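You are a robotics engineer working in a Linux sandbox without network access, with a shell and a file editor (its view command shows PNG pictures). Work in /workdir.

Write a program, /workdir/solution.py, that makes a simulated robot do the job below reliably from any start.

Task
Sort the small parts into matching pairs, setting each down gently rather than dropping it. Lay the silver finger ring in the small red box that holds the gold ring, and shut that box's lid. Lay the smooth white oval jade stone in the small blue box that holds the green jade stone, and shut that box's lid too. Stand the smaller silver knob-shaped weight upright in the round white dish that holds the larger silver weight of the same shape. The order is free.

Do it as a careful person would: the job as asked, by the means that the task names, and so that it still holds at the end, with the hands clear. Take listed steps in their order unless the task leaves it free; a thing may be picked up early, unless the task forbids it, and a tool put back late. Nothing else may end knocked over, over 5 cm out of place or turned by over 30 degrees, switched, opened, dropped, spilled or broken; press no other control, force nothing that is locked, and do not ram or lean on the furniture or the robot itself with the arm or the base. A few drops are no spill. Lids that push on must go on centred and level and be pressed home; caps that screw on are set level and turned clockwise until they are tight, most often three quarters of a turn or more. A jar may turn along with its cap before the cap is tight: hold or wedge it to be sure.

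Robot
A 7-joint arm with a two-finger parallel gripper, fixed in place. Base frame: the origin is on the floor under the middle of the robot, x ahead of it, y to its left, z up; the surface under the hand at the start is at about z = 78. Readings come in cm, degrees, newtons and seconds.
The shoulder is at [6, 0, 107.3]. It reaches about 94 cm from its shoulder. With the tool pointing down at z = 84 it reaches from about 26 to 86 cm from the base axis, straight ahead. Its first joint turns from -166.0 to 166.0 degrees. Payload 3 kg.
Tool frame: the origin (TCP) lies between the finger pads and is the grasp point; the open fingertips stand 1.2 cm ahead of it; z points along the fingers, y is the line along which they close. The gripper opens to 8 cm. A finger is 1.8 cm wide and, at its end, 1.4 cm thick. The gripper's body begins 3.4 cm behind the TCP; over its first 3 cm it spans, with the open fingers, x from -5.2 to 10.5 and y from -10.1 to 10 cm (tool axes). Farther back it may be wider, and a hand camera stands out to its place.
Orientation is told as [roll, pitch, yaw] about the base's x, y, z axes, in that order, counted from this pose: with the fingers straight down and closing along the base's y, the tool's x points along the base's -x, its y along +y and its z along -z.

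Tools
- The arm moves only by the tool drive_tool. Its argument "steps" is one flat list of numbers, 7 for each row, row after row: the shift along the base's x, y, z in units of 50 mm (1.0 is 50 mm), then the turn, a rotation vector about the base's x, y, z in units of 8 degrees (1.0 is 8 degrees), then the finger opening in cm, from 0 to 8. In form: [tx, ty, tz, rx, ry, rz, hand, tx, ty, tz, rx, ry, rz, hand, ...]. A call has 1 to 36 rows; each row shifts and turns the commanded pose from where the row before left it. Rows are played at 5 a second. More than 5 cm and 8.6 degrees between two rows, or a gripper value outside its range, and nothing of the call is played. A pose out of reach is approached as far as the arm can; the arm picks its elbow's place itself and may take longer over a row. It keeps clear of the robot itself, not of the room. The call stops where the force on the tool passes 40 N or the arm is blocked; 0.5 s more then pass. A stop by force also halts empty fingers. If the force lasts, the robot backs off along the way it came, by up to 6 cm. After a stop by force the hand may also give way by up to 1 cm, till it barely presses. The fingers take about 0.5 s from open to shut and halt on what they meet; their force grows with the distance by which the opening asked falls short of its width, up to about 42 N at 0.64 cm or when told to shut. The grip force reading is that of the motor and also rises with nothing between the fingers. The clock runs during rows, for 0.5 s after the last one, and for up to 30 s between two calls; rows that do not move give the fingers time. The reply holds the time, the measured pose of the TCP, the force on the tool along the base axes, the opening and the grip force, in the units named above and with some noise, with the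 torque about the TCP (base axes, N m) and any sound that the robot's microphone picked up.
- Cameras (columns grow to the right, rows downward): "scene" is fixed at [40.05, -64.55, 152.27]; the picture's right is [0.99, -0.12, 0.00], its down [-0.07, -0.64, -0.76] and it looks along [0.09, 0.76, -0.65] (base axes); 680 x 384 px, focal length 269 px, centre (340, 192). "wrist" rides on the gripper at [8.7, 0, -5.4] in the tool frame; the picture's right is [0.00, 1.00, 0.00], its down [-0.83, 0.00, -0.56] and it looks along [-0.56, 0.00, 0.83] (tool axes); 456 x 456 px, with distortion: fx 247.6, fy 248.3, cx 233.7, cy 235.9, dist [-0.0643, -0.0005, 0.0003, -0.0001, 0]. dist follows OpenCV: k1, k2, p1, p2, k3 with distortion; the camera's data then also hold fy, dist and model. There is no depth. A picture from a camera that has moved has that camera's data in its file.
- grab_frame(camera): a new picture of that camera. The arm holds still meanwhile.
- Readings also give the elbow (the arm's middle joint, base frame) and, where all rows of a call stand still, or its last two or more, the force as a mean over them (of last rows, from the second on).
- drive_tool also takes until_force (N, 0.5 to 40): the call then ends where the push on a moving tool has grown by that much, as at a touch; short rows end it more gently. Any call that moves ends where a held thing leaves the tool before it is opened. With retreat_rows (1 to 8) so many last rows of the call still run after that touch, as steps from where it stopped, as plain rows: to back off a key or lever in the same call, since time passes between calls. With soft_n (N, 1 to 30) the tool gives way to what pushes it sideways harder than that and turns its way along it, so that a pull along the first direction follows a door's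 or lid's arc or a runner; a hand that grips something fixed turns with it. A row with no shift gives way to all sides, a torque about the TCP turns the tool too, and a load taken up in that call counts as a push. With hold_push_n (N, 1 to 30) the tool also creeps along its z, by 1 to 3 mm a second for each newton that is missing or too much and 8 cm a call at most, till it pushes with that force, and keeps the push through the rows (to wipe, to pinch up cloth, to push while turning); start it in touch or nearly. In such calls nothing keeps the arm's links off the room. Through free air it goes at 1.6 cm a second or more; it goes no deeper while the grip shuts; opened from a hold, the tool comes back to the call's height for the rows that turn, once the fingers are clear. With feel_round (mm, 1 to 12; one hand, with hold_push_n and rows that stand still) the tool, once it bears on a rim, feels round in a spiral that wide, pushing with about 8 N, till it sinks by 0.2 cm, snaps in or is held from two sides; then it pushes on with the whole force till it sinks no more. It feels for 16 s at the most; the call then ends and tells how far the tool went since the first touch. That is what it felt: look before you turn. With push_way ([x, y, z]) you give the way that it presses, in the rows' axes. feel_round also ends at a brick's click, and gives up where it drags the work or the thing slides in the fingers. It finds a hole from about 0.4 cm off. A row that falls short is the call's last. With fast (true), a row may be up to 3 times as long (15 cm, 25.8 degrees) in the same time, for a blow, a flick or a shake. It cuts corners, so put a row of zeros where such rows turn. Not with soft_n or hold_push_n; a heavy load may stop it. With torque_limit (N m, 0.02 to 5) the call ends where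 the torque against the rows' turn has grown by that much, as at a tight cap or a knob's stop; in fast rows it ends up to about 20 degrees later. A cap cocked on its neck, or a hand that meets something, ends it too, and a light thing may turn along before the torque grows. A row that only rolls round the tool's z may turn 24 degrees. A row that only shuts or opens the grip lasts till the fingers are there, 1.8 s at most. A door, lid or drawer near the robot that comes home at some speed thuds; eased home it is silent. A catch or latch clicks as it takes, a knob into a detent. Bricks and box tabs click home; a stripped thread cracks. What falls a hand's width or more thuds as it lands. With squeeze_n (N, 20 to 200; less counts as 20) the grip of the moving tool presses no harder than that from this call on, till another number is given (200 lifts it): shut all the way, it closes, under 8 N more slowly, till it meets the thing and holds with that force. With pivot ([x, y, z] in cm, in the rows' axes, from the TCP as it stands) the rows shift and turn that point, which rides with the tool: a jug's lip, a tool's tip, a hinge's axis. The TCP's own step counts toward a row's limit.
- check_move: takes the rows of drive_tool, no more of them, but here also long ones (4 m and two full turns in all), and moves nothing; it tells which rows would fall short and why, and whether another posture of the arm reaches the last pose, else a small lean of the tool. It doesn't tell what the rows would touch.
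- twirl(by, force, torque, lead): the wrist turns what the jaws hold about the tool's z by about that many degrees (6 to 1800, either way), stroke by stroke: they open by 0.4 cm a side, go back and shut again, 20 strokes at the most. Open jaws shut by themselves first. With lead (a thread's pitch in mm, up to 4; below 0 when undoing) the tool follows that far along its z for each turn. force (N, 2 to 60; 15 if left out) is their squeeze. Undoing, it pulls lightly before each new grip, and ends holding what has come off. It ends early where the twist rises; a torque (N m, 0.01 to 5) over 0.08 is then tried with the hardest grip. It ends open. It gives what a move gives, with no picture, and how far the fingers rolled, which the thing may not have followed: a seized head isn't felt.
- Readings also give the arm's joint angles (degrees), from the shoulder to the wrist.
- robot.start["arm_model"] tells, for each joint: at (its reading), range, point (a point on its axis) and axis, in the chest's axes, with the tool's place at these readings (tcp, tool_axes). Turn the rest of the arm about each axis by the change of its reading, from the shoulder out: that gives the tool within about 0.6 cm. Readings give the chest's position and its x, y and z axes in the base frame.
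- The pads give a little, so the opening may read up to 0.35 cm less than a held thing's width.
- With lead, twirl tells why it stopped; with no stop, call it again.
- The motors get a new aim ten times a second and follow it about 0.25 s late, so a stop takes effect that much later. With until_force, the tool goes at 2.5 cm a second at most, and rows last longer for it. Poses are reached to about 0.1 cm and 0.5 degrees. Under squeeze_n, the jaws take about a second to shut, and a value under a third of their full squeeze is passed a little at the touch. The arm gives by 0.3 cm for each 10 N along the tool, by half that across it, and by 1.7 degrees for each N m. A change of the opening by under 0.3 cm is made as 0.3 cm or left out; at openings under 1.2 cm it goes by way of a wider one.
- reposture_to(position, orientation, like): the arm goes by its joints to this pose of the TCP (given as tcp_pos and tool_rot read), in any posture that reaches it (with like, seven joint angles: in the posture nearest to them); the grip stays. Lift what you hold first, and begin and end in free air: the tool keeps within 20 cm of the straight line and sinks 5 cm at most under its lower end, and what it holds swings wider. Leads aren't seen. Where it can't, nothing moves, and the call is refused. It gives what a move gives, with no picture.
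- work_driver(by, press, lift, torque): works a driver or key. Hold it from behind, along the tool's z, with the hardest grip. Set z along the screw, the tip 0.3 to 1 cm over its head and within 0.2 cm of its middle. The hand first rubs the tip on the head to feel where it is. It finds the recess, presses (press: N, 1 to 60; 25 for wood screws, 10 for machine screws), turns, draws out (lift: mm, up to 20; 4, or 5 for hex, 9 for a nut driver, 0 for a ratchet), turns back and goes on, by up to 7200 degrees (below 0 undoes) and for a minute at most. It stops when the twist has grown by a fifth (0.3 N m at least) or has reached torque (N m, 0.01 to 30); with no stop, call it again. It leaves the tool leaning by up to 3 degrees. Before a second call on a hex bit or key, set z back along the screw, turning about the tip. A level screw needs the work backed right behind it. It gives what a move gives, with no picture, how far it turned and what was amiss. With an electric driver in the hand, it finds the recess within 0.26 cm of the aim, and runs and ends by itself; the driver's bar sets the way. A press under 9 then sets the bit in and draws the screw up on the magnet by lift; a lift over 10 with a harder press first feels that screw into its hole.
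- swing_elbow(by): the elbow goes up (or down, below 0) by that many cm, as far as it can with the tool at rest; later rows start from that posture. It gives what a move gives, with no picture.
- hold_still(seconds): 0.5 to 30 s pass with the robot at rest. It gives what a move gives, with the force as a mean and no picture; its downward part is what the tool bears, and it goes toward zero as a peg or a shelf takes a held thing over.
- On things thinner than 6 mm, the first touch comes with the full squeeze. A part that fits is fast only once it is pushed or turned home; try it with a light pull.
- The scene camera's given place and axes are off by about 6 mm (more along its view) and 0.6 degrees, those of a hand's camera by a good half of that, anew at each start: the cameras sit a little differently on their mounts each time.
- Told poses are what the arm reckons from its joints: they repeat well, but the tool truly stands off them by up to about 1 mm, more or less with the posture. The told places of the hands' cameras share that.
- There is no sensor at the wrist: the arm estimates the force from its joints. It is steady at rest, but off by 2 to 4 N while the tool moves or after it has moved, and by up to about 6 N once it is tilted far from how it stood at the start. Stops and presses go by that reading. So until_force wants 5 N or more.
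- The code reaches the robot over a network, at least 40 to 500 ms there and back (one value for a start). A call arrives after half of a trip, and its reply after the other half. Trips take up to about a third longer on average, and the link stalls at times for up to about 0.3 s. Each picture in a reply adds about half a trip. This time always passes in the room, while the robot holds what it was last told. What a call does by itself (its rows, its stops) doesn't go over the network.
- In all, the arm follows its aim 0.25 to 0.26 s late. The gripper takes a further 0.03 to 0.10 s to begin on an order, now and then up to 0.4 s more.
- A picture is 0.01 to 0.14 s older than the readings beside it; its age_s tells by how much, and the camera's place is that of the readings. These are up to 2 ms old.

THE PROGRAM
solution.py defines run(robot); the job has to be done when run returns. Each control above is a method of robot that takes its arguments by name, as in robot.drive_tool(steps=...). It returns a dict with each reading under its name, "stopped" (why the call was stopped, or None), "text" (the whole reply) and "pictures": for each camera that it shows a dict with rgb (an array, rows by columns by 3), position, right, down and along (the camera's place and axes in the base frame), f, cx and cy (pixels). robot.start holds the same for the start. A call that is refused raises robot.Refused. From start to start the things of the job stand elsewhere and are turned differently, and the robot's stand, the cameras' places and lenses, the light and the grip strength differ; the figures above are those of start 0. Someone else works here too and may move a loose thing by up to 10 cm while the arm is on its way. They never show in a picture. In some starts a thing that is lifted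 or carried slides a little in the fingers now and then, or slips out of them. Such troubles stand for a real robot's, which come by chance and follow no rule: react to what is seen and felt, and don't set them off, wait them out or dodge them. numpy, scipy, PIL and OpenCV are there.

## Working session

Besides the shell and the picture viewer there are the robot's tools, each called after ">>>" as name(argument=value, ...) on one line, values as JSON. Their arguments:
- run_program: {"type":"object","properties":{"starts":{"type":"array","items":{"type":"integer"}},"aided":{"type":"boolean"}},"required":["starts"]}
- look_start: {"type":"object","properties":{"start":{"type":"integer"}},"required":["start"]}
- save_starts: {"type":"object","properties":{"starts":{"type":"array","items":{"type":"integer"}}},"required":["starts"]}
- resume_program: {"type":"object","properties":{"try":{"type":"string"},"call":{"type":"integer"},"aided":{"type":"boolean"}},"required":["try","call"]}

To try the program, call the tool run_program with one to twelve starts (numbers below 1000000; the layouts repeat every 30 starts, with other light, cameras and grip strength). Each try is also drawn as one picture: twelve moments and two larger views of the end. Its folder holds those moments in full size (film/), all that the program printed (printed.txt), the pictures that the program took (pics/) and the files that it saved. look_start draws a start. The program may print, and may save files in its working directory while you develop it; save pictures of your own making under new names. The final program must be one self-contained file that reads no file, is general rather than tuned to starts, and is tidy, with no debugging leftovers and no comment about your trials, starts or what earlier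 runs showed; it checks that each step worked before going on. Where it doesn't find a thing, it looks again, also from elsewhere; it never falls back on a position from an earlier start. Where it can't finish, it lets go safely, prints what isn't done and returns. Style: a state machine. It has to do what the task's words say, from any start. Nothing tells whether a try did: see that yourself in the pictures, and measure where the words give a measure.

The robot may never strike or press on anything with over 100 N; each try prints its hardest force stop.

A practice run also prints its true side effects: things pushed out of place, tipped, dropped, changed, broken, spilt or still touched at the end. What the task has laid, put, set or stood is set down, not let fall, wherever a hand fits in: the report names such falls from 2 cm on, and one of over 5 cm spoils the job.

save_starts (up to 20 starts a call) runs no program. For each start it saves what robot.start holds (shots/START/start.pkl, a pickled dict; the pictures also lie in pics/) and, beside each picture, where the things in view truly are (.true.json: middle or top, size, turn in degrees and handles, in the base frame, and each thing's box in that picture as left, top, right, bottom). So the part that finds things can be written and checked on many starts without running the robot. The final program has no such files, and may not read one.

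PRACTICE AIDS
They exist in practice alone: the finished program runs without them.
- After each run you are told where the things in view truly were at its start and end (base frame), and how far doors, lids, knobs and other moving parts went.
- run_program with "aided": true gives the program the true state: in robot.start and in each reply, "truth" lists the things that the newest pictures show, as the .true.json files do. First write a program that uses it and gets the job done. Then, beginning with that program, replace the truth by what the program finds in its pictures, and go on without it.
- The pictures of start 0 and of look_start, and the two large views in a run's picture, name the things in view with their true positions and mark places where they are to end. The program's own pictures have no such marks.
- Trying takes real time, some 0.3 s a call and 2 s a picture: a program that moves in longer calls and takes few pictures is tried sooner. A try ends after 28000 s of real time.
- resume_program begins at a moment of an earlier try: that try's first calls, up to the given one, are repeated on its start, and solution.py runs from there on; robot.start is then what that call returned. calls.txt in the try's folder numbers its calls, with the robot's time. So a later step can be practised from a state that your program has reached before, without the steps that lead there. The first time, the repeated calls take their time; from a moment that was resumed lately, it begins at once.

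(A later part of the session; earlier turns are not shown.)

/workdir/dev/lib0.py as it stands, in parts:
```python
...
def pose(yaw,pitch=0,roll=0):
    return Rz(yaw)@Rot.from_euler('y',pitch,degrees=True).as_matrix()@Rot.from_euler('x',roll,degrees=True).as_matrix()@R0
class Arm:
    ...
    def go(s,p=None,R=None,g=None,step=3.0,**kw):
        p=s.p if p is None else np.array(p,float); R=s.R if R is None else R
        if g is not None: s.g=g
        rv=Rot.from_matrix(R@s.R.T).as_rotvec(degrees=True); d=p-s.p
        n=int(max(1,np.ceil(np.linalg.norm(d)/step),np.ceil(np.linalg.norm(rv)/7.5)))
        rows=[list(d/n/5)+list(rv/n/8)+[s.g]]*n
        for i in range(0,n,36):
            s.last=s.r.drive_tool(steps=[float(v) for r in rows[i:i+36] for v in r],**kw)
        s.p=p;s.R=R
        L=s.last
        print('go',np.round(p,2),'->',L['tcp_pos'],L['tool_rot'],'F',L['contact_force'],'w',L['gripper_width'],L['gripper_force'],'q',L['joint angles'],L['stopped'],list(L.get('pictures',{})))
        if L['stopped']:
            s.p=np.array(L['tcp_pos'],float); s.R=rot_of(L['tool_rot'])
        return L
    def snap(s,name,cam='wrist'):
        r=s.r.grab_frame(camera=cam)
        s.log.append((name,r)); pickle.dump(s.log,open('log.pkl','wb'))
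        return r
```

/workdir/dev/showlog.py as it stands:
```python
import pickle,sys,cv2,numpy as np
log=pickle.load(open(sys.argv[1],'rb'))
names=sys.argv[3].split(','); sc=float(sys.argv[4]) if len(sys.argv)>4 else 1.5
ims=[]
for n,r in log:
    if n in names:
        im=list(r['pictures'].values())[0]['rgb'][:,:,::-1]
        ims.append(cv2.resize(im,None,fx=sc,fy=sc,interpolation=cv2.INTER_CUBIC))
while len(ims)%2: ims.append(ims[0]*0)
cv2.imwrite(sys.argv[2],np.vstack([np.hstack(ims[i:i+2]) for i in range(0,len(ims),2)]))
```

View /workdir/dev/v1.png

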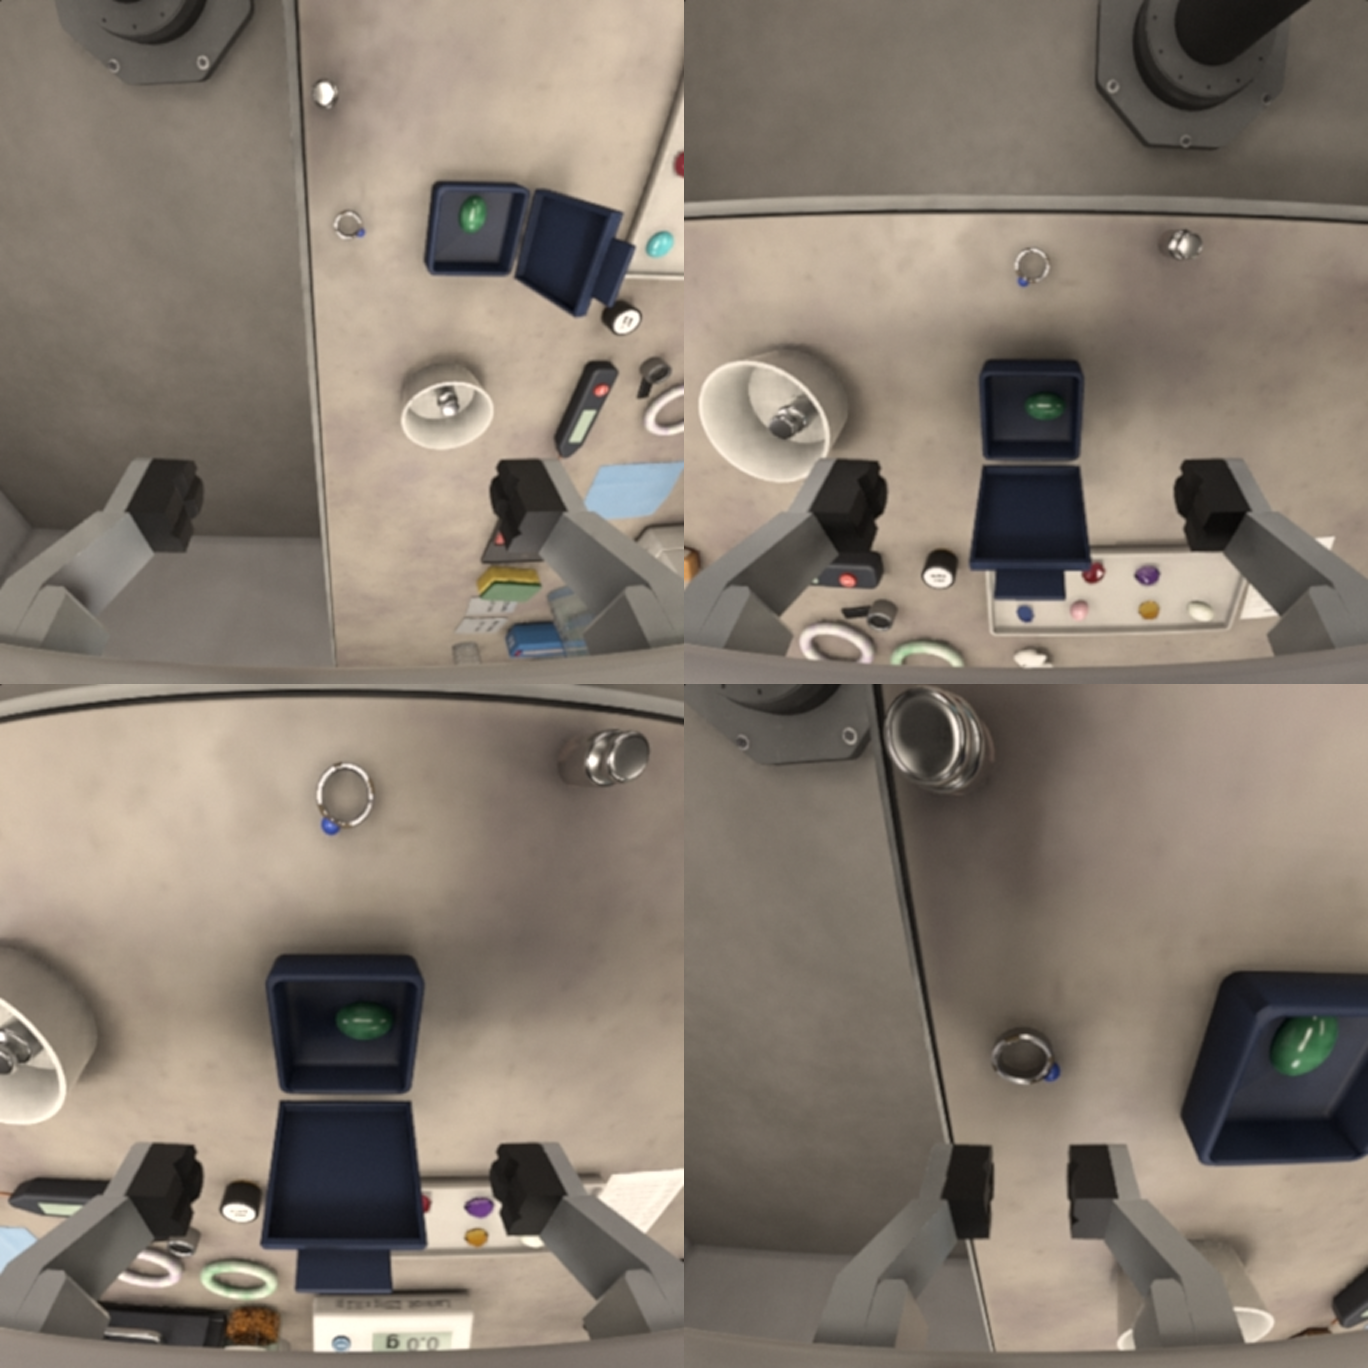

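View /workdir/dev/v2.png

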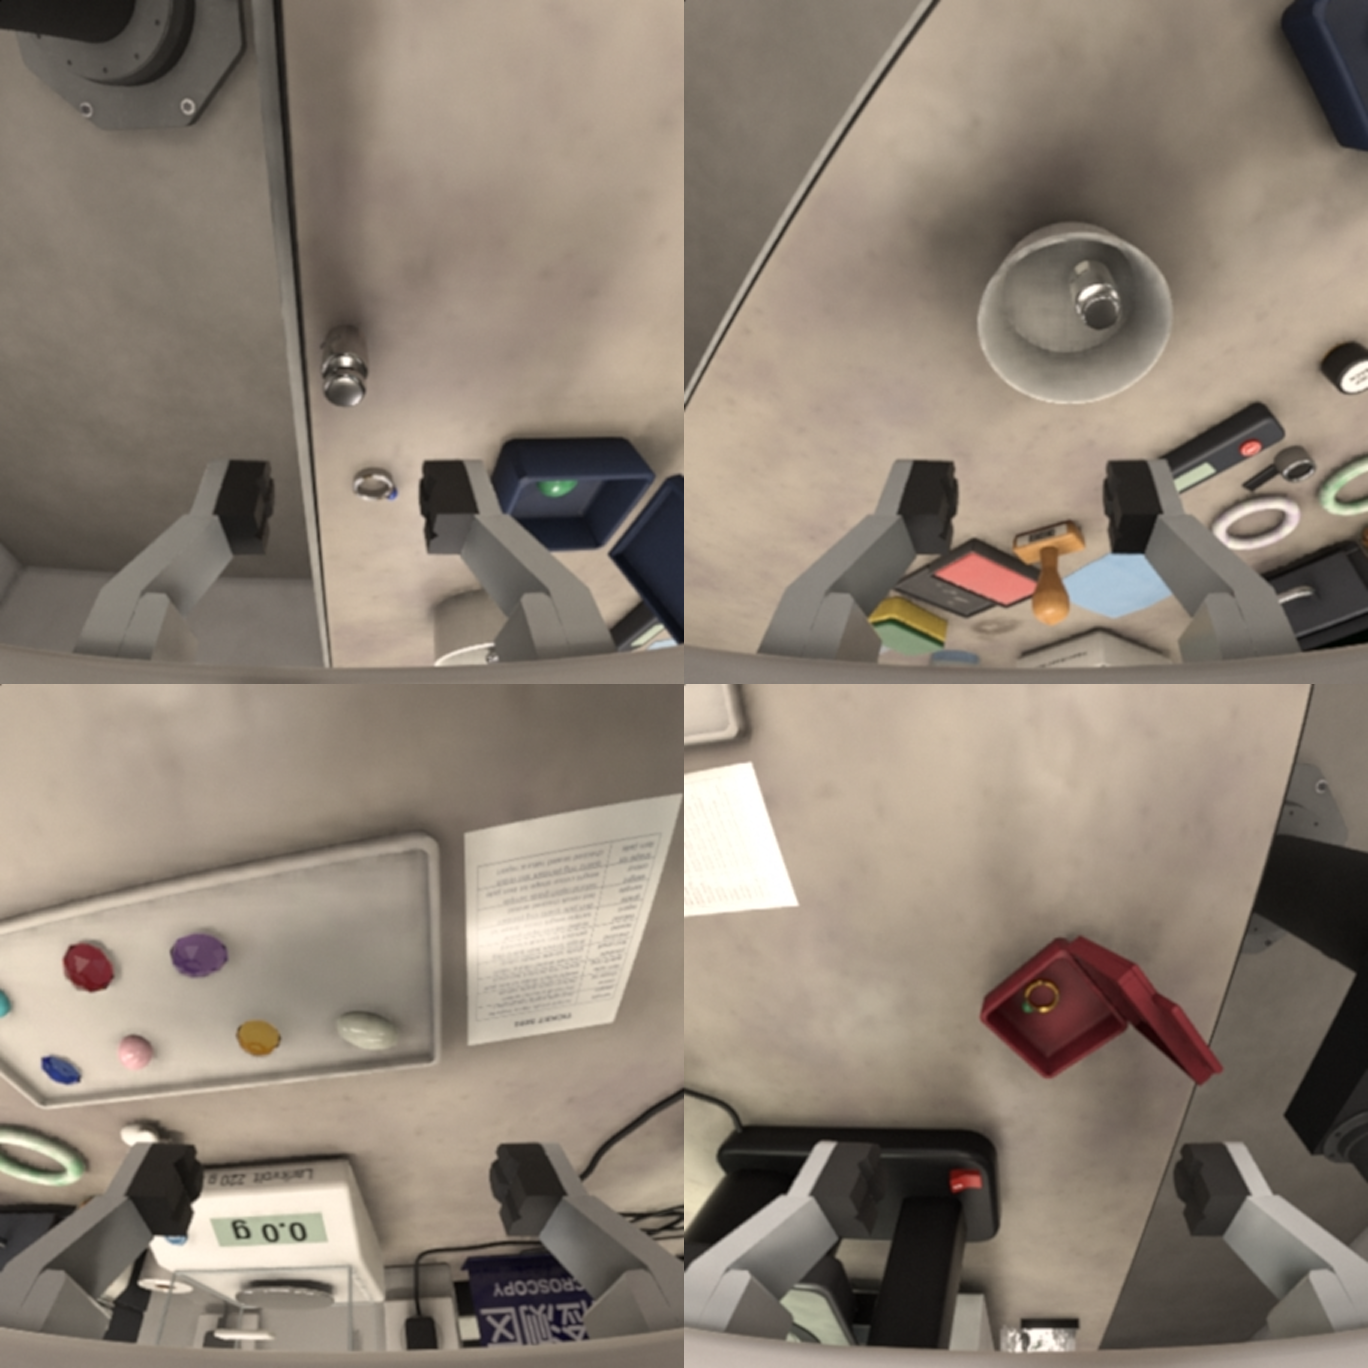

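View /workdir/runs/004_start1/film.png

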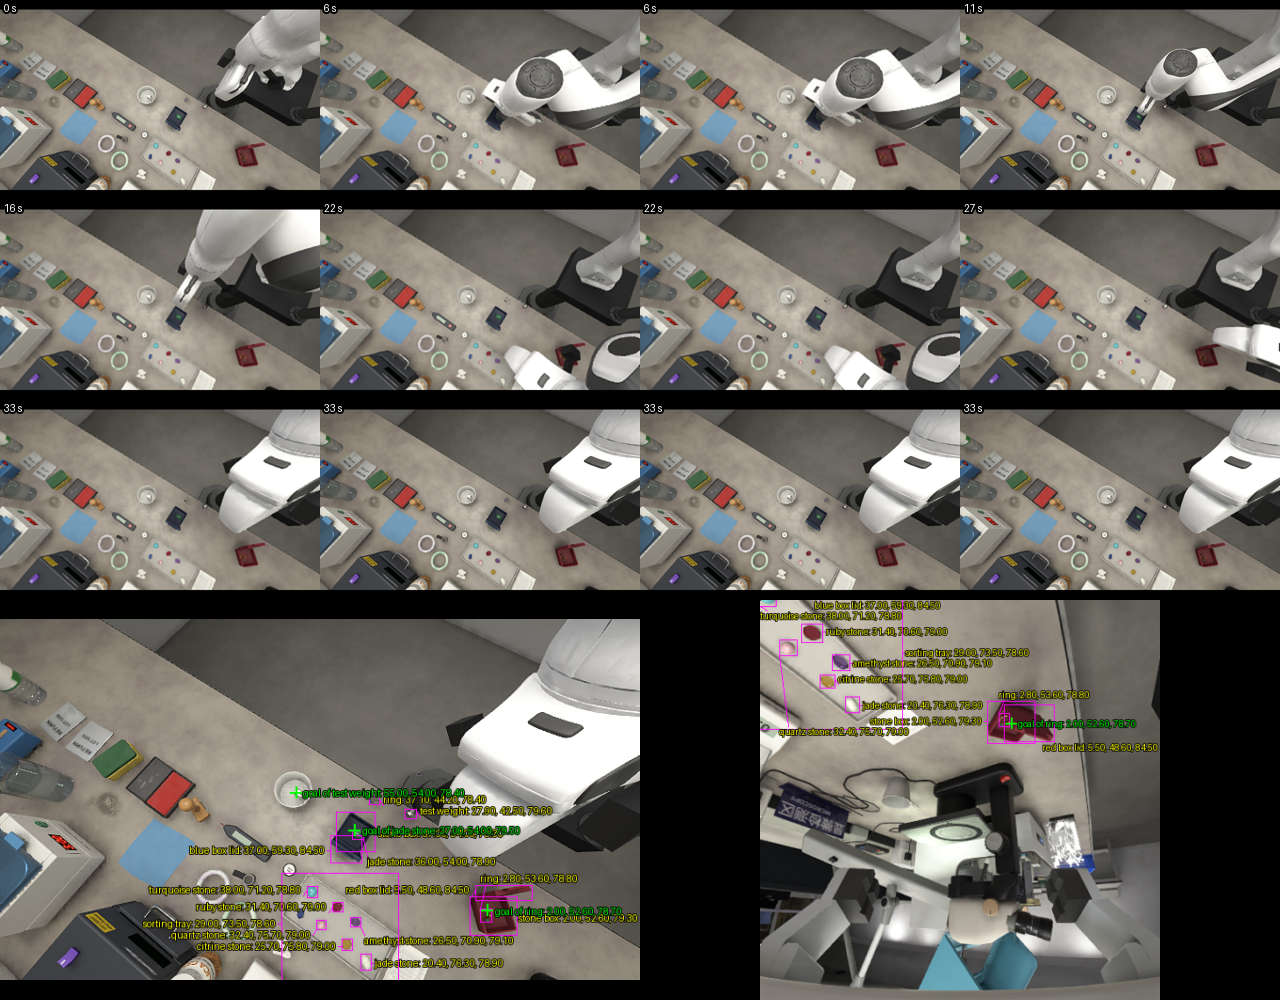

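```bash
cd /workdir; cat >> dev/lib0.py <<'E'
def tr(r,*names):
    for t in r.get('truth',[]):
        if any(n in t['name'] for n in names): print('    T',t['name'],t.get('centre'),t.get('yaw'),t.get('tilt'),t.get('now'),t.get('foot_top_z'))
E
cat dev/lib0.py > solution.py; cat >> solution.py <<'E'
def run(robot):
    a=Arm(robot)
    a.go([37,44,100]); a.snap('c0')
    a.go(R=pose(60)); a.snap('c1')
    a.go(R=pose(120)); a.snap('c2')
    a.go([37,50,98],pose(90,25)); a.snap('c3')
    a.go([37,55,93],pose(90,30)); a.snap('c4')
    a.go([37,46,94],pose(90,0),g=0); a.snap('c5')
    a.go([37,42,82],pose(90,-35),g=8); a.snap('side')
    a.go([37,44,92],pose(90,0),g=3.2)
    a.go([36.98,43.98,81],pose(60)); a.snap('pre')
    L=a.go([36.98,43.98,78.8],step=0.1,until_force=5); print(L['text'][:600])
    a.go(a.p+[0,0,0.1])
    L=a.go(g=0,squeeze_n=20); 
    a.go([36.98,43.98,84]); tr(a.snap('held'),'ring')
    a.go([36.98,43.98,79.35]); a.go(g=3); a.go([36.98,43.98,93]);tr(a.snap('put'),'ring')
    a.go([37,65.5,93],pose(90),g=0)
    a.go([37,62.3,86+1.2],step=1); tr(a.snap('behind'),'box')
    for y in (61.2,60.2,59.2,58.2,57.2):
        L=a.go([37,y,87.2],step=0.4); print(L.get('sound'),L['moment']); tr(a.snap('push'),'box')
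    for y,z in ((56,87),(55,86.4),(54,85.6),(53,84.6),(52.5,83.8)):
        L=a.go([37,y,z],step=0.4); print(L.get('sound'),L['moment']); tr(a.snap('push2'),'box')
    L=a.go([37,52.5,82.5],step=0.1,until_force=8); print(L['text'][:600]); tr(a.snap('pressed'),'box')
    a.go([37,52,92],g=8); tr(a.snap('end'),'box')
    a.go([37,46,83],pose(90,-35),g=8); a.snap('side2')
E
```

```text
(no output)
```

>>> run_program(starts=[1], aided=true)

```text
start 1: the program ran to its end; ended at 55 s after 55 calls; force stops 0; side effects: none; picture: runs/005_start1/film.png
truly, at the start (base frame, cm): ring middle [37.1, 44.2, 78.4], turned 150.0 degrees; stone box middle [2.0, 52.6, 79.3], turned -139.0 degrees; red box lid middle [5.5, 48.6, 84.5], turned to 105.0 degrees (shut 0.0, open 105.0); jade stone middle [20.4, 76.3, 78.9], turned 148.0 degrees; stone box middle [37.0, 54.0, 79.3], turned 0.0 degrees; blue box lid middle [37.0, 59.3, 84.5], turned to 105.0 degrees (shut 0.0, open 105.0); test weight middle [27.9, 42.5, 79.6], turned -53.0 degrees; gel dish top [55.0, 54.0, 78.4], turned 0.0 degrees; jade stone middle [36.0, 54.0, 78.9], turned 0.0 degrees; test weight middle [53.5, 54.0, 80.4], turned 0.0 degrees; desiccant dish middle [55.0, 54.0, 80.0], turned 0.0 degrees; ruby stone middle [31.4, 70.6, 79.0], turned 54.0 degrees; amethyst stone middle [26.5, 70.9, 79.1], turned 7.0 degrees; ring middle [2.8, 53.6, 78.8], turned -139.0 degrees; turquoise stone middle [38.0, 71.2, 78.8], turned 101.0 degrees; reference mirror middle [45.0, 70.0, 79.0], turned 0.0 degrees
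truly, at the end (base frame, cm): ring middle [37.0, 44.2, 78.4], turned 149.0 degrees; stone box middle [2.0, 52.6, 79.3], turned -139.0 degrees; red box lid middle [5.5, 48.6, 84.5], turned to 105.0 degrees (shut 0.0, open 105.0); jade stone middle [20.4, 76.3, 78.9], turned 148.0 degrees; stone box middle [37.0, 54.0, 79.3], turned 0.0 degrees; blue box lid middle [37.0, 53.6, 81.6], turned to 2.8 degrees (shut 0.0, open 105.0); test weight middle [27.9, 42.5, 79.6], turned -53.0 degrees; gel dish top [55.0, 54.0, 78.4], turned 0.0 degrees; test weight middle [53.5, 54.0, 80.4], turned 0.0 degrees; desiccant dish middle [55.0, 54.0, 80.0], turned 0.0 degrees; turquoise stone middle [38.0, 71.2, 78.8], turned 101.0 degrees; ruby stone middle [31.4, 70.6, 79.0], turned 54.0 degrees; reference mirror middle [45.0, 70.0, 79.0], turned 0.0 degrees; amethyst stone middle [26.5, 70.9, 79.1], turned 7.0 degrees; sorting tray middle [29.0, 73.5, 78.6], turned 0.0 degrees; diamond tester power button middle [53.0, 70.5, 80.1], slid to -0.0 (shut 0.0, open 0.2)
truly, parts that move: red box lid turns from 0 (shut) to 105 (open) degrees: 105 at the start, 105 to 105 on the way, 105 at the end; blue box lid turns from 0 (shut) to 105 (open) degrees: 105 at the start, 2.6 to 105 on the way, 2.8 at the end; diamond tester power button slides from 0 (shut) to 2 (open) mm: -0 at the start, -0 to -0 on the way, -0 at the end
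78.0, 80.6]
    T blue box lid [37.0, 54.4, 83.3] None None 29.8 None
go [37.  53.  84.6] -> [37.01, 52.97, 84.54] [0.2, -0.1, 90.0] F [-0.1, -2.1, 1.2] w 0.0 19.5 q [57.4, 29.4, 2.3, 113.2, -1.6, 37.3, -29.3] None []
None [0.32, 0.06, 0.1]
    T stone box [2.0, 52.6, 79.3] -139.0 0 None [78.0, 80.6]
    T red box lid [5.5, 48.6, 84.5] None None 105.0 None
    T stone box [37.0, 54.0, 79.3] 0.0 0 None [78.0, 80.6]
    T blue box lid [37.0, 53.8, 82.5] None None 16.2 None
go [37.  52.5 83.8] -> [37.0, 52.49, 83.72] [0.2, -0.1, 90.0] F [0.1, -2.8, 0.1] w 0.0 19.9 q [57.1, 29.9, 2.3, 114.1, -1.6, 36.1, -29.5] None []
None [0.32, 0.07, 0.06]
    T stone box [2.0, 52.6, 79.3] -139.0 0 None [78.0, 80.6]
    T red box lid [5.5, 48.6, 84.5] None None 105.0 None
    T stone box [37.0, 54.0, 79.3] 0.0 0 None [78.0, 80.6]
    T blue box lid [37.0, 53.6, 81.9] None None 7.8 None
go [37.  52.5 82.5] -> [37.06, 52.54, 83.14] [0.2, 0.0, 90.0] F [-0.2, -1.6, 1.8] w 0.0 19.5 q [57.1, 30.7, 2.4, 113.7, -1.8, 35.6, -29.4] stopped in row 12: the force on the tool changed by as much as was asked; the commanded pose now lies on the row's line, as far along as the tool got []
t: 51.7
tcp_pos: [37.06, 52.54, 83.14]
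tool_rot: [0.2, 0.0, 90.0]
contact_force: [-0.2, -1.6, 1.8]
moment: [0.02, 0.05, 0.01]
gripper_width: 0.0
gripper_force: 19.5
joint angles: [57.1, 30.7, 2.4, 113.7, -1.8, 35.6, -29.4]
elbow: [18.3, 19.7, 130.28]
joints allow a turn about the tool's z of: [180.0, -210.0]
chest position: [0.0, -0.01, 107.3]
chest axes: [[1.0, 0.0, 0.0], [0.0, 1.0, 0.0001], [0.0, -0.0001, 1.0]]
stopped in row 12: the force on the tool changed by as much as was asked; the commanded pose now lies on the row's line, as far along as the tool got
    T stone box [2.0, 52.6, 79.3] -139.0 0 None [78.0, 80.6]
    T red box lid [5.5, 48.6, 84.5] None None 105.0 None
    T stone box [37.0, 54.1, 79.3] 0.0 0 None [78.0, 80.6]
    T blue box lid [37.0, 53.6, 81.6] None None 2.7 None
go [37. 52. 92.] -> [36.92, 51.93, 91.97] [-0.2, 0.1, 90.0] F [-0.1, 0.1, -0.4] w 7.99 0.1 q [56.1, 20.4, 3.3, 114.8, -1.9, 44.9, -29.5] None []
    T stone box [2.0, 52.6, 79.3] -139.0 0 None [78.0, 80.6]
    T red box lid [5.5, 48.6, 84.5] None None 105.0 None
    T stone box [37.0, 54.0, 79.3] 0.0 0 None [78.0, 80.6]
    T blue box lid [37.0, 53.6, 81.6] None None 2.8 None
go [37. 46. 83.] -> [36.96, 45.91, 82.95] [-0.3, -34.9, 90.0] F [1.6, -0.3, -1.6] w 7.99 0.0 q [1.3, 40.1, 57.3, 136.5, 46.8, -11.7, -94.8] None []
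```

```bash
cd /workdir; grep -v -e "red box" -e "2.0, 52.6" -e "2.8, 53.6" runs/005_start1/printed.txt | cut -c1-210 | sed -n 8,62p; python3 dev/showlog.py runs/005_start1/log.pkl dev/v1.png c4,side,held,side2 1.5
```

```text
go [37. 44. 92.] -> [37.02, 43.99, 91.99] [0.0, 0.2, 90.0] F [1.0, 0.2, -1.4] w 3.23 0.2 q [55.2, 10.8, -0.3, 129.1, 0.0, 40.2, -35.2] None []
go [36.98 43.98 81.  ] -> [36.95, 43.95, 81.06] [-0.2, 0.1, 60.1] F [-0.1, 1.1, 0.7] w 3.23 0.0 q [58.5, 24.7, -3.3, 129.2, 2.6, 26.3, -7.0] None []
go [36.98 43.98 78.8 ] -> [36.91, 44.02, 79.26] [0.0, 0.0, 60.1] F [-0.5, -0.1, 0.4] w 3.23 0.2 q [58.0, 27.3, -2.7, 128.7, 3.0, 24.1, -7.2] stopped in row 22: the force on the tool changed by as much as was as
t: 22.4
tcp_pos: [36.91, 44.02, 79.26]
tool_rot: [0.0, 0.0, 60.1]
contact_force: [-0.5, -0.1, 0.4]
moment: [0.08, -0.03, 0.03]
gripper_width: 3.23
gripper_force: 0.2
joint angles: [58.0, 27.3, -2.7, 128.7, 3.0, 24.1, -7.2]
elbow: [17.89, 18.31, 131.6]
joints allow a turn about the tool's z of: [160.0, -240.0]
chest position: [0.0, -0.0, 107.3]
chest axes: [[1.0, 0.0, 0.0], [0.0, 1.0, 0.0], [0.0, 0.0, 1.0]]
stopped in row 22: the force on the tool changed by as much as was asked; the commanded pose now lies on the row's line, as far along as the tool got
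go [36.91 44.02 79.36] -> [36.93, 44.05, 79.36] [0.0, -0.1, 60.1] F [-0.2, 0.1, -0.6] w 3.23 0.1 q [58.0, 27.1, -2.7, 128.7, 3.0, 24.2, -7.2] None []
go [36.91 44.02 79.36] -> [36.93, 44.05, 79.35] [0.0, 0.0, 60.1] F [-0.2, 0.1, -0.7] w 2.14 19.6 q [58.0, 27.1, -2.7, 128.7, 3.0, 24.2, -7.2] None []
go [36.98 43.98 84.  ] -> [36.98, 43.91, 84.03] [0.0, 0.0, 60.1] F [1.9, 0.9, 0.1] w 2.14 19.3 q [57.9, 20.5, -3.0, 129.9, 2.1, 29.6, -6.7] None []
    T ring [37.1, 44.2, 83.1] 149.0 0 None [82.7, 83.5]
go [36.98 43.98 79.35] -> [36.98, 43.91, 79.34] [0.0, 0.0, 60.1] F [1.1, -0.4, 1.3] w 2.14 19.0 q [57.3, 27.0, -2.2, 128.9, 2.4, 24.1, -7.0] None []
go [36.98 43.98 79.35] -> [36.97, 43.9, 79.31] [0.0, 0.0, 60.1] F [1.1, -0.4, 1.5] w 3.03 0.1 q [57.3, 27.1, -2.2, 128.9, 2.4, 24.1, -7.0] None []
go [36.98 43.98 93.  ] -> [37.01, 43.94, 92.96] [0.0, -0.1, 60.1] F [1.3, -0.9, 0.4] w 3.03 0.1 q [56.8, 9.6, -2.0, 129.1, 0.6, 41.2, -5.7] None []
    T ring [37.0, 44.2, 78.4] 149.0 0 None [78.0, 78.8]
go [37.  65.5 93. ] -> [37.0, 65.45, 92.95] [0.2, 0.0, 90.2] F [0.9, -1.8, -0.4] w 0.0 19.6 q [61.6, 39.7, 4.0, 81.4, -2.8, 59.1, -24.1] None []
go [37.  62.3 87.2] -> [36.97, 62.26, 87.18] [0.1, -0.1, 90.0] F [-1.0, -1.2, 1.4] w 0.0 20.2 q [60.1, 39.0, 4.1, 91.8, -3.2, 49.3, -24.7] None []
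    T stone box [37.0, 54.0, 79.3] 0.0 0 None [78.0, 80.6]
    T blue box lid [37.0, 59.3, 84.5] None None 105.0 None
go [37.  61.2 87.2] -> [37.02, 61.09, 87.18] [0.2, -0.1, 90.0] F [-0.3, -0.2, -0.6] w 0.0 19.6 q [59.5, 37.3, 4.1, 94.9, -3.1, 47.9, -25.1] None []
None [-0.06, 0.01, -0.07]
    T stone box [37.0, 54.0, 79.3] 0.0 0 None [78.0, 80.6]
    T blue box lid [37.0, 59.0, 84.6] None None 100.6 None
go [37.  60.2 87.2] -> [37.01, 60.16, 87.16] [0.2, -0.1, 90.0] F [0.0, -0.7, 1.2] w 0.0 19.9 q [59.0, 36.0, 4.2, 97.2, -3.1, 46.9, -25.5] None []
None [0.03, 0.17, -0.08]
    T stone box [37.0, 54.0, 79.3] 0.0 0 None [78.0, 80.6]
    T blue box lid [37.0, 58.6, 84.7] None None 94.1 None
go [37.  59.2 87.2] -> [37.01, 59.12, 87.17] [0.2, -0.1, 90.0] F [0.2, 0.8, 0.8] w 0.0 19.4 q [58.5, 34.5, 4.2, 99.7, -3.1, 45.9, -25.9] None []
None [-0.01, 0.11, -0.09]
    T stone box [37.0, 54.0, 79.3] 0.0 0 None [78.0, 80.6]
    T blue box lid [37.0, 58.1, 84.8] None None 87.3 None
go [37.  58.2 87.2] -> [37.07, 58.17, 87.16] [0.2, -0.1, 90.0] F [1.0, 0.7, 1.1] w 0.0 19.8 q [58.0, 33.2, 4.3, 102.0, -3.0, 44.9, -26.3] None []
None [0.0, 0.24, 0.0]
    T stone box [37.0, 54.0, 79.3] 0.0 0 None [78.0, 80.6]
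    T blue box lid [37.0, 57.3, 84.8] None None 76.8 None
go [37.  57.2 87.2] -> [37.04, 57.16, 87.19] [0.2, -0.1, 90.0] F [0.0, 0.4, 0.8] w 0.0 19.6 q [57.5, 31.9, 4.3, 104.2, -3.0, 44.0, -26.7] None []
None [0.05, -0.06, 0.07]
    T stone box [37.0, 54.0, 79.3] 0.0 0 None [78.0, 80.6]
    T blue box lid [37.0, 56.6, 84.7] None None 66.7 None
go [37. 56. 87.] -> [37.0, 55.97, 86.92] [0.2, -0.1, 90.0] F [-0.7, -0.3, 2.0] w 0.0 19.8 q [57.0, 30.6, 4.3, 107.0, -3.0, 42.6, -27.1] None []
None [0.1, -0.02, -0.14]
    T stone box [37.0, 54.0, 79.3] 0.0 0 None [78.0, 80.6]
    T blue box lid [37.0, 55.7, 84.4] None None 54.2 None
go [37.  55.  86.4] -> [37.02, 55.02, 86.39] [0.2, -0.1, 90.0] F [0.3, -1.0, 2.1] w 0.0 19.7 q [58.3, 29.9, 2.3, 109.0, -1.5, 41.1, -28.5] None []
None [0.11, 0.02, -0.03]
    T stone box [37.0, 54.0, 79.3] 0.0 0 None [78.0, 80.6]
```

View /workdir/dev/v1.png

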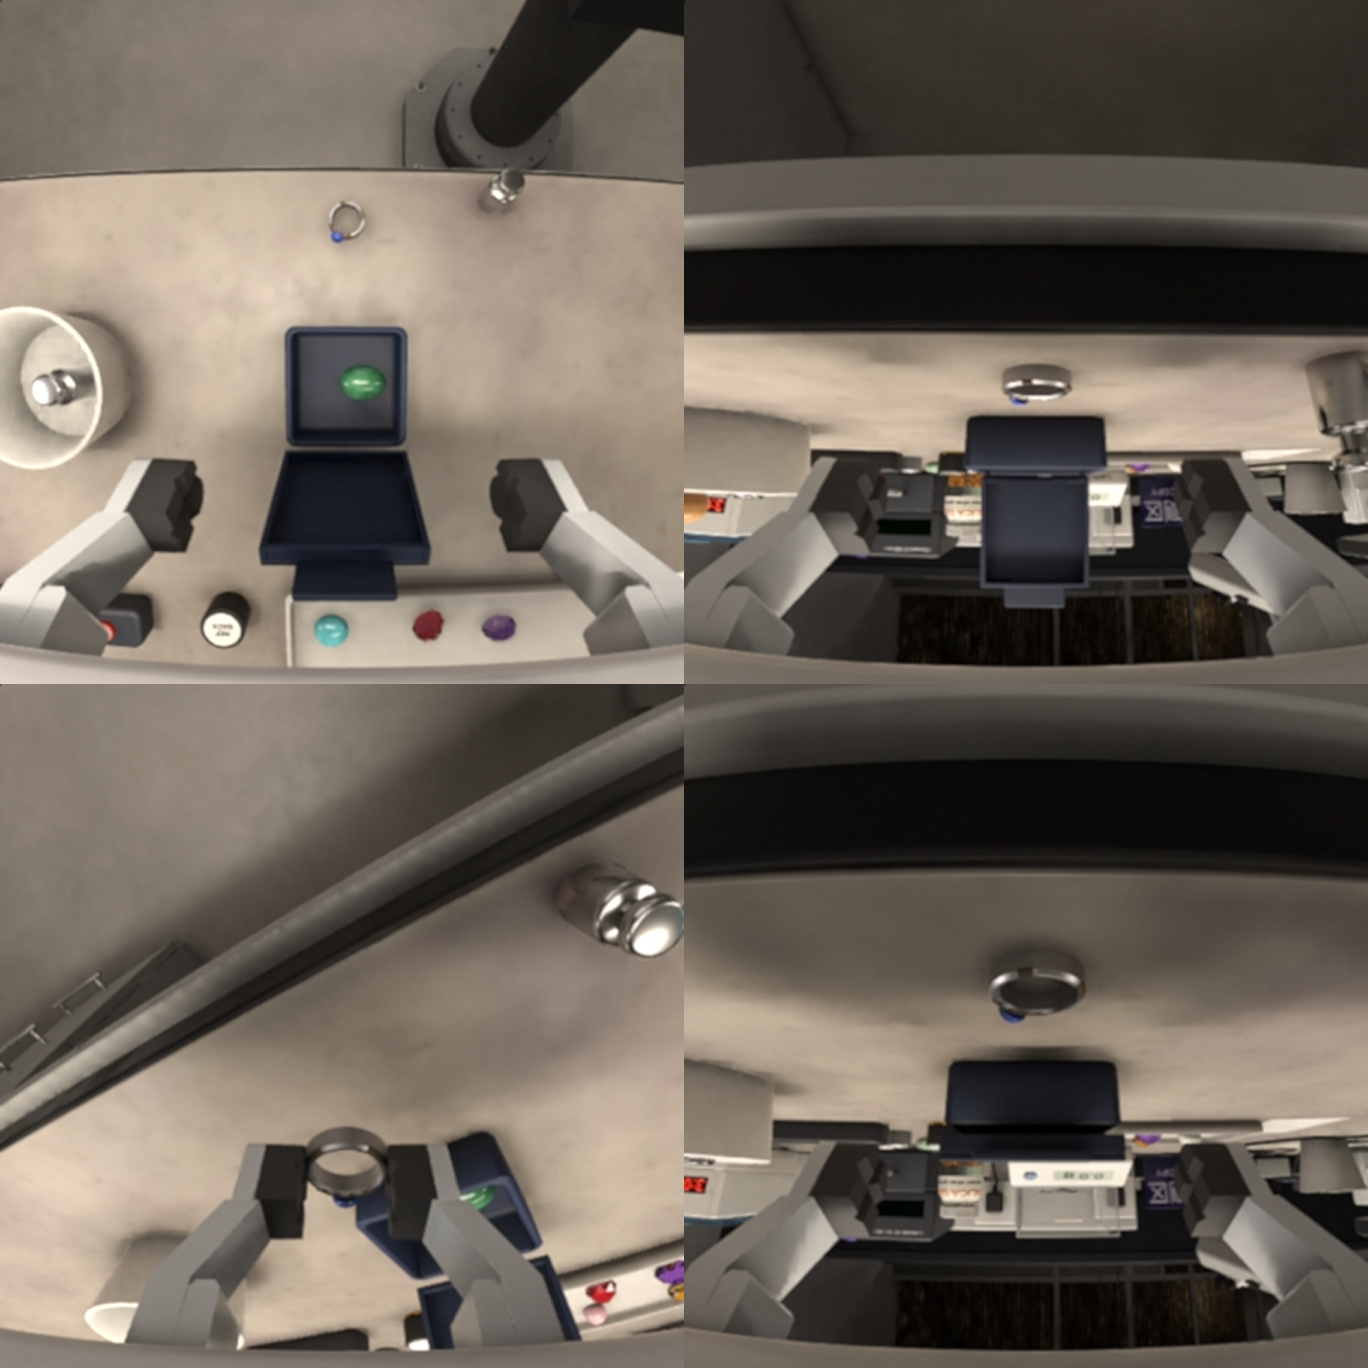

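```bash
cd /workdir; cat dev/lib0.py > solution.py; cat >> solution.py <<'E'
def lid(a,tag=''):
    r=a.snap('x'+tag,'scene')
    print('     ',[(t['name'],t['centre'],t.get('now'),t.get('tilt')) for t in r['truth'] if 'box' in t['name'] and t['centre'][0]>20])
def run(robot):
    a=Arm(robot)
    # hand's back side toward the lid: fingers above the walls
    a.go([37,50,92],pose(90),g=2); a.go([37,51,82.2])
    L=a.go([37,58,82.2],step=0.2,until_force=5); print(L['text'][-300:]); a.snap('back')
    a.go([37,51,82.2]); a.go([37,53,92])
    # finger against the inner side walls
    a.go([37,52.4,84],g=0); a.go([37,52.2,80.2],step=0.5)
    L=a.go([40,52.2,80.2],step=0.1,until_force=5); a.snap('wall')
    a.go([37,52.2,80.2]); a.go([37,52,93])
    a.go([37,65.5,93],pose(90),g=0)
    a.go([37,62.3,86+1.2],step=1)
    for y,z in ((57.2,87.2),(56,87),(55,86.4),(54,85.6),(53,84.6),(52,83.8)):
        L=a.go([37,y,z],step=0.4)
    for f in (10,18,28):
        a.go([37,52,83.8]);
        L=a.go([37,52,81.5],step=0.1,until_force=f); print([l for l in L['text'].split('\n') if 'sound' in l or 'click' in l], L.keys()); tr(a.snap('pressed'),'blue')
    a.go([37,52,92],g=8); tr(a.snap('end'),'box')
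    a.go([37,50,88],pose(90,0),g=8); a.snap('side2')
    a.go([35,54,88],pose(0,0),g=8); a.snap('side3')
E
```

```text
(no output)
```

>>> run_program(starts=[1], aided=true)

```text
start 1: the program ran to its end; ended at 66 s after 35 calls; force stops 0; side effects: stone tipped; stone box tipped; stone box was pushed out of place; picture: runs/006_start1/film.png
truly, at the start (base frame, cm): ring middle [37.1, 44.2, 78.4], turned 150.0 degrees; stone box middle [2.0, 52.6, 79.3], turned -139.0 degrees; red box lid middle [5.5, 48.6, 84.5], turned to 105.0 degrees (shut 0.0, open 105.0); jade stone middle [20.4, 76.3, 78.9], turned 148.0 degrees; stone box middle [37.0, 54.0, 79.3], turned 0.0 degrees; blue box lid middle [37.0, 59.3, 84.5], turned to 105.0 degrees (shut 0.0, open 105.0); test weight middle [27.9, 42.5, 79.6], turned -53.0 degrees; gel dish top [55.0, 54.0, 78.4], turned 0.0 degrees; jade stone middle [36.0, 54.0, 78.9], turned 0.0 degrees; test weight middle [53.5, 54.0, 80.4], turned 0.0 degrees; desiccant dish middle [55.0, 54.0, 80.0], turned 0.0 degrees; ruby stone middle [31.4, 70.6, 79.0], turned 54.0 degrees; amethyst stone middle [26.5, 70.9, 79.1], turned 7.0 degrees; ring middle [2.8, 53.6, 78.8], turned -139.0 degrees; turquoise stone middle [38.0, 71.2, 78.8], turned 101.0 degrees; reference mirror middle [45.0, 70.0, 79.0], turned 0.0 degrees
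truly, at the end (base frame, cm): ring middle [37.2, 43.7, 78.4], turned 149.0 degrees; stone box middle [2.0, 52.6, 79.3], turned -139.0 degrees; red box lid middle [5.5, 48.6, 84.5], turned to 105.0 degrees (shut 0.0, open 105.0); jade stone middle [20.4, 76.3, 78.9], turned 148.0 degrees; stone box middle [38.6, 46.0, 81.7], turned 11.0 degrees; blue box lid middle [37.3, 52.7, 78.8], turned to 105.0 degrees (shut 0.0, open 105.0); test weight middle [27.9, 42.5, 79.6], turned -53.0 degrees; gel dish top [55.0, 54.0, 78.4], turned 0.0 degrees; jade stone middle [37.3, 46.2, 79.7], turned 6.0 degrees; ruby stone middle [31.4, 70.6, 79.0], turned 54.0 degrees; turquoise stone middle [38.0, 71.2, 78.8], turned 101.0 degrees; test weight middle [53.5, 54.0, 80.4], turned 0.0 degrees; amethyst stone middle [26.5, 70.9, 79.1], turned 7.0 degrees; reference mirror middle [45.0, 70.0, 79.0], turned 0.0 degrees; desiccant dish middle [55.0, 54.0, 80.0], turned 0.0 degrees; sorting tray middle [29.0, 73.5, 78.6], turned 0.0 degrees
truly, parts that move: red box lid turns from 0 (shut) to 105 (open) degrees: 105 at the start, 105 to 105 on the way, 105 at the end; blue box lid turns from 0 (shut) to 105 (open) degrees: 105 at the start, 105 to 105 on the way, 105 at the end; diamond tester power button slides from 0 (shut) to 2 (open) mm: -0 at the start, -0 to -0 on the way, -0 at the end
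114.8, -3.7, 35.9, -28.2] None []
go [37.  52.  83.8] -> [36.95, 52.1, 83.85] [-0.2, 0.2, 90.1] F [0.2, 1.2, 0.4] w 0.0 22.8 q [55.6, 29.3, 3.8, 114.9, -3.7, 36.0, -28.2] None []
go [37.  52.  81.5] -> [36.94, 52.1, 81.51] [-0.2, 0.2, 90.1] F [-0.9, -0.6, 0.1] w 0.0 23.0 q [55.6, 32.1, 3.7, 114.5, -4.1, 33.6, -27.9] None []
[] dict_keys(['stopped', 'text', 't', 'tcp_pos', 'tool_rot', 'contact_force', 'moment', 'gripper_width', 'gripper_force', 'joint angles', 'elbow', "joints allow a turn about the tool's z of", 'chest position', 'chest axes', 'truth', 'pictures'])
    T blue box lid [37.3, 52.7, 78.8] None None 105.0 None
go [37.  52.  83.8] -> [36.94, 52.06, 83.73] [-0.2, 0.2, 90.0] F [0.2, -1.5, -1.9] w 0.0 22.3 q [55.3, 29.4, 4.0, 114.9, -4.0, 35.9, -28.0] None []
go [37.  52.  81.5] -> [36.99, 52.04, 81.53] [-0.3, 0.2, 90.1] F [1.1, 0.0, -0.2] w 0.0 22.6 q [55.3, 32.1, 3.9, 114.5, -4.4, 33.6, -27.8] None []
[] dict_keys(['stopped', 'text', 't', 'tcp_pos', 'tool_rot', 'contact_force', 'moment', 'gripper_width', 'gripper_force', 'joint angles', 'elbow', "joints allow a turn about the tool's z of", 'chest position', 'chest axes', 'truth', 'pictures'])
    T blue box lid [37.3, 52.7, 78.8] None None 105.0 None
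go [37.  52.  83.8] -> [36.96, 52.06, 83.76] [-0.2, 0.2, 90.1] F [2.4, -0.7, -0.1] w 0.0 22.7 q [55.0, 29.4, 4.3, 115.0, -4.2, 35.9, -27.9] None []
go [37.  52.  81.5] -> [36.94, 52.1, 81.52] [-0.3, 0.2, 90.1] F [2.2, 1.0, 0.1] w 0.0 22.4 q [55.1, 32.2, 4.2, 114.4, -4.6, 33.6, -27.5] None []
[] dict_keys(['stopped', 'text', 't', 'tcp_pos', 'tool_rot', 'contact_force', 'moment', 'gripper_width', 'gripper_force', 'joint angles', 'elbow', "joints allow a turn about the tool's z of", 'chest position', 'chest axes', 'truth', 'pictures'])
    T blue box lid [37.3, 52.7, 78.8] None None 105.0 None
go [37. 52. 92.] -> [36.92, 52.02, 91.94] [0.0, -0.2, 90.1] F [1.4, 1.2, -1.5] w 7.99 0.0 q [53.2, 20.5, 6.4, 114.8, -3.0, 44.7, -28.8] None []
    T stone box [2.0, 52.6, 79.3] -139.0 0 None [78.0, 80.6]
    T red box lid [5.5, 48.6, 84.5] None None 105.0 None
    T stone box [38.6, 46.0, 81.7] 11.0 68 None [78.0, 85.5]
    T blue box lid [37.3, 52.7, 78.8] None None 105.0 None
go [37. 50. 88.] -> [36.92, 50.06, 87.98] [0.0, -0.2, 90.1] F [0.7, -0.1, -0.9] w 7.99 0.0 q [54.5, 22.2, 3.8, 119.2, -2.2, 38.5, -30.4] None []
go [35. 54. 88.] -> [34.93, 54.08, 87.94] [-0.1, -0.1, -0.4] F [0.5, -1.1, 0.5] w 7.99 0.1 q [70.5, 26.0, -9.0, 113.3, 5.7, 41.1, 58.5] None []
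```

```bash
cd /workdir; cat dev/lib0.py | sed "s/^        print('go'/        if not kw.get('step') and s.v: print('go'/; s/s.n=0;/s.n=0; s.v=True;/" > solution.py; cat >> solution.py <<'E'
def st(L):
    return [(t['centre'],t.get('now'),t.get('tilt')) for t in L['truth'] if 'box' in t['name'] and t['centre'][0]>20]
def probe(a,p0,d,n,tag):
    L=a.go(p0); s0=st(L)
    for i in range(1,n):
        L=a.go(np.array(p0)+np.array(d)*i)
        if st(L)!=s0:
            print(tag,'moved at',L['tcp_pos'],s0,st(L)); break
    else: print(tag,'no move to',L['tcp_pos'],s0)
    a.go(p0)
def run(robot):
    a=Arm(robot); a.v=False
    a.go([37,50,92],pose(90),g=2); a.snap('x');a.go([37,51,82.2])
    probe(a,[37,52,82.2],[0,0.2,0],20,'back side z82.2')
    a.go([37,52,92]);a.go([37,52.4,84],g=0); a.go([37,52.2,80.0],step=0.5)
    probe(a,[37.8,52.2,80.0],[0.1,0,0],15,'side wall')
    a.go([37.3,52.2,80.0])
    probe(a,[37.3,52.2,80.0],[0,-0.1,0],10,'front wall')
    a.go([37,52.2,93])
    a.go([37,65.5,93],pose(90),g=0)
    a.go([37,62.3,86+1.2],step=1)
    for y,z in ((57.2,87.2),(56,87),(55,86.4),(54,85.6),(53,84.6),(52,83.8)):
        L=a.go([37,y,z],step=0.4)
    for f in (10,18,28):
        a.go([37,52,83.8]);
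        L=a.go([37,52,81.5],step=0.1,until_force=f); print(f,L['tcp_pos'],L['contact_force'],st(L),[l for l in L['text'].split('\n')[12:]])
    L=a.go([37,52,92],g=8); print(st(L)); a.snap('end')
    a.go([37,50,88],pose(90,0),g=8); a.snap('side2')
    a.go([35,54,88],pose(0,0),g=8); a.snap('side3')
E
```

```text
(no output)
```

>>> run_program(starts=[1], aided=true)

```text
start 1: the program ran to its end; ended at 75 s after 61 calls; force stops 0; side effects: none; picture: runs/007_start1/film.png
truly, at the start (base frame, cm): ring middle [37.1, 44.2, 78.4], turned 150.0 degrees; stone box middle [2.0, 52.6, 79.3], turned -139.0 degrees; red box lid middle [5.5, 48.6, 84.5], turned to 105.0 degrees (shut 0.0, open 105.0); jade stone middle [20.4, 76.3, 78.9], turned 148.0 degrees; stone box middle [37.0, 54.0, 79.3], turned 0.0 degrees; blue box lid middle [37.0, 59.3, 84.5], turned to 105.0 degrees (shut 0.0, open 105.0); test weight middle [27.9, 42.5, 79.6], turned -53.0 degrees; gel dish top [55.0, 54.0, 78.4], turned 0.0 degrees; jade stone middle [36.0, 54.0, 78.9], turned 0.0 degrees; test weight middle [53.5, 54.0, 80.4], turned 0.0 degrees; desiccant dish middle [55.0, 54.0, 80.0], turned 0.0 degrees; ruby stone middle [31.4, 70.6, 79.0], turned 54.0 degrees; amethyst stone middle [26.5, 70.9, 79.1], turned 7.0 degrees; ring middle [2.8, 53.6, 78.8], turned -139.0 degrees; turquoise stone middle [38.0, 71.2, 78.8], turned 101.0 degrees; reference mirror middle [45.0, 70.0, 79.0], turned 0.0 degrees
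truly, at the end (base frame, cm): ring middle [37.1, 44.2, 78.4], turned 150.0 degrees; stone box middle [2.0, 52.6, 79.3], turned -139.0 degrees; red box lid middle [5.5, 48.6, 84.5], turned to 105.0 degrees (shut 0.0, open 105.0); jade stone middle [20.4, 76.3, 78.9], turned 148.0 degrees; stone box middle [37.3, 53.8, 79.3], turned 1.0 degrees; blue box lid middle [37.3, 53.2, 81.4], turned to -0.0 degrees (shut 0.0, open 105.0); test weight middle [27.9, 42.5, 79.6], turned -53.0 degrees; gel dish top [55.0, 54.0, 78.4], turned 0.0 degrees; ruby stone middle [31.4, 70.6, 79.0], turned 54.0 degrees; turquoise stone middle [38.0, 71.2, 78.8], turned 101.0 degrees; test weight middle [53.5, 54.0, 80.4], turned 0.0 degrees; amethyst stone middle [26.5, 70.9, 79.1], turned 7.0 degrees; reference mirror middle [45.0, 70.0, 79.0], turned 0.0 degrees; desiccant dish middle [55.0, 54.0, 80.0], turned 0.0 degrees; sorting tray middle [29.0, 73.5, 78.6], turned 0.0 degrees; quartz stone middle [32.4, 75.7, 79.0], turned -118.0 degrees
truly, parts that move: red box lid turns from 0 (shut) to 105 (open) degrees: 105 at the start, 105 to 105 on the way, 105 at the end; blue box lid turns from 0 (shut) to 105 (open) degrees: 105 at the start, -0 to 105 on the way, -0 at the end; diamond tester power button slides from 0 (shut) to 2 (open) mm: -0 at the start, -0 to -0 on the way, -0 at the end
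back side z82.2 moved at [36.92, 54.19, 82.2] [([37.0, 54.0, 79.3], None, 0), ([37.0, 59.3, 84.5], 105.0, None)] [([37.0, 54.2, 79.3], None, 0), ([37.0, 59.5, 84.5], 105.0, None)]
side wall moved at [39.0, 52.22, 80.03] [([37.1, 54.2, 79.3], None, 0), ([37.0, 59.5, 84.5], 105.0, None)] [([37.2, 54.2, 79.3], None, 0), ([37.1, 59.5, 84.5], 105.0, None)]
front wall moved at [37.26, 51.84, 79.98] [([37.2, 54.2, 79.3], None, 0), ([37.1, 59.5, 84.5], 105.0, None)] [([37.2, 54.1, 79.3], None, 0), ([37.1, 59.4, 84.5], 105.0, None)]
10 [37.0, 52.0, 83.14] [-0.8, 0.7, 3.7] [([37.2, 53.5, 79.3], None, 0), ([37.2, 53.1, 81.6], 2.6, None)] ["stopped in row 12: the force on the tool changed by as much as was asked; the commanded pose now lies on the row's line, as far along as the tool got"]
18 [37.01, 52.06, 82.89] [1.1, -0.7, 3.8] [([37.3, 53.7, 79.3], None, 0), ([37.3, 53.2, 81.4], -0.0, None)] ['heard: click', "stopped in row 19: the force on the tool changed by as much as was asked; the commanded pose now lies on the row's line, as far along as the tool got"]
28 [37.0, 52.09, 82.87] [-0.8, -0.1, 6.6] [([37.3, 53.8, 79.3], None, 0), ([37.3, 53.3, 81.4], -0.0, None)] ["stopped in row 23: the force on the tool changed by as much as was asked; the commanded pose now lies on the row's line, as far along as the tool got"]
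[([37.3, 53.8, 79.3], None, 0), ([37.3, 53.2, 81.4], -0.0, None)]
```

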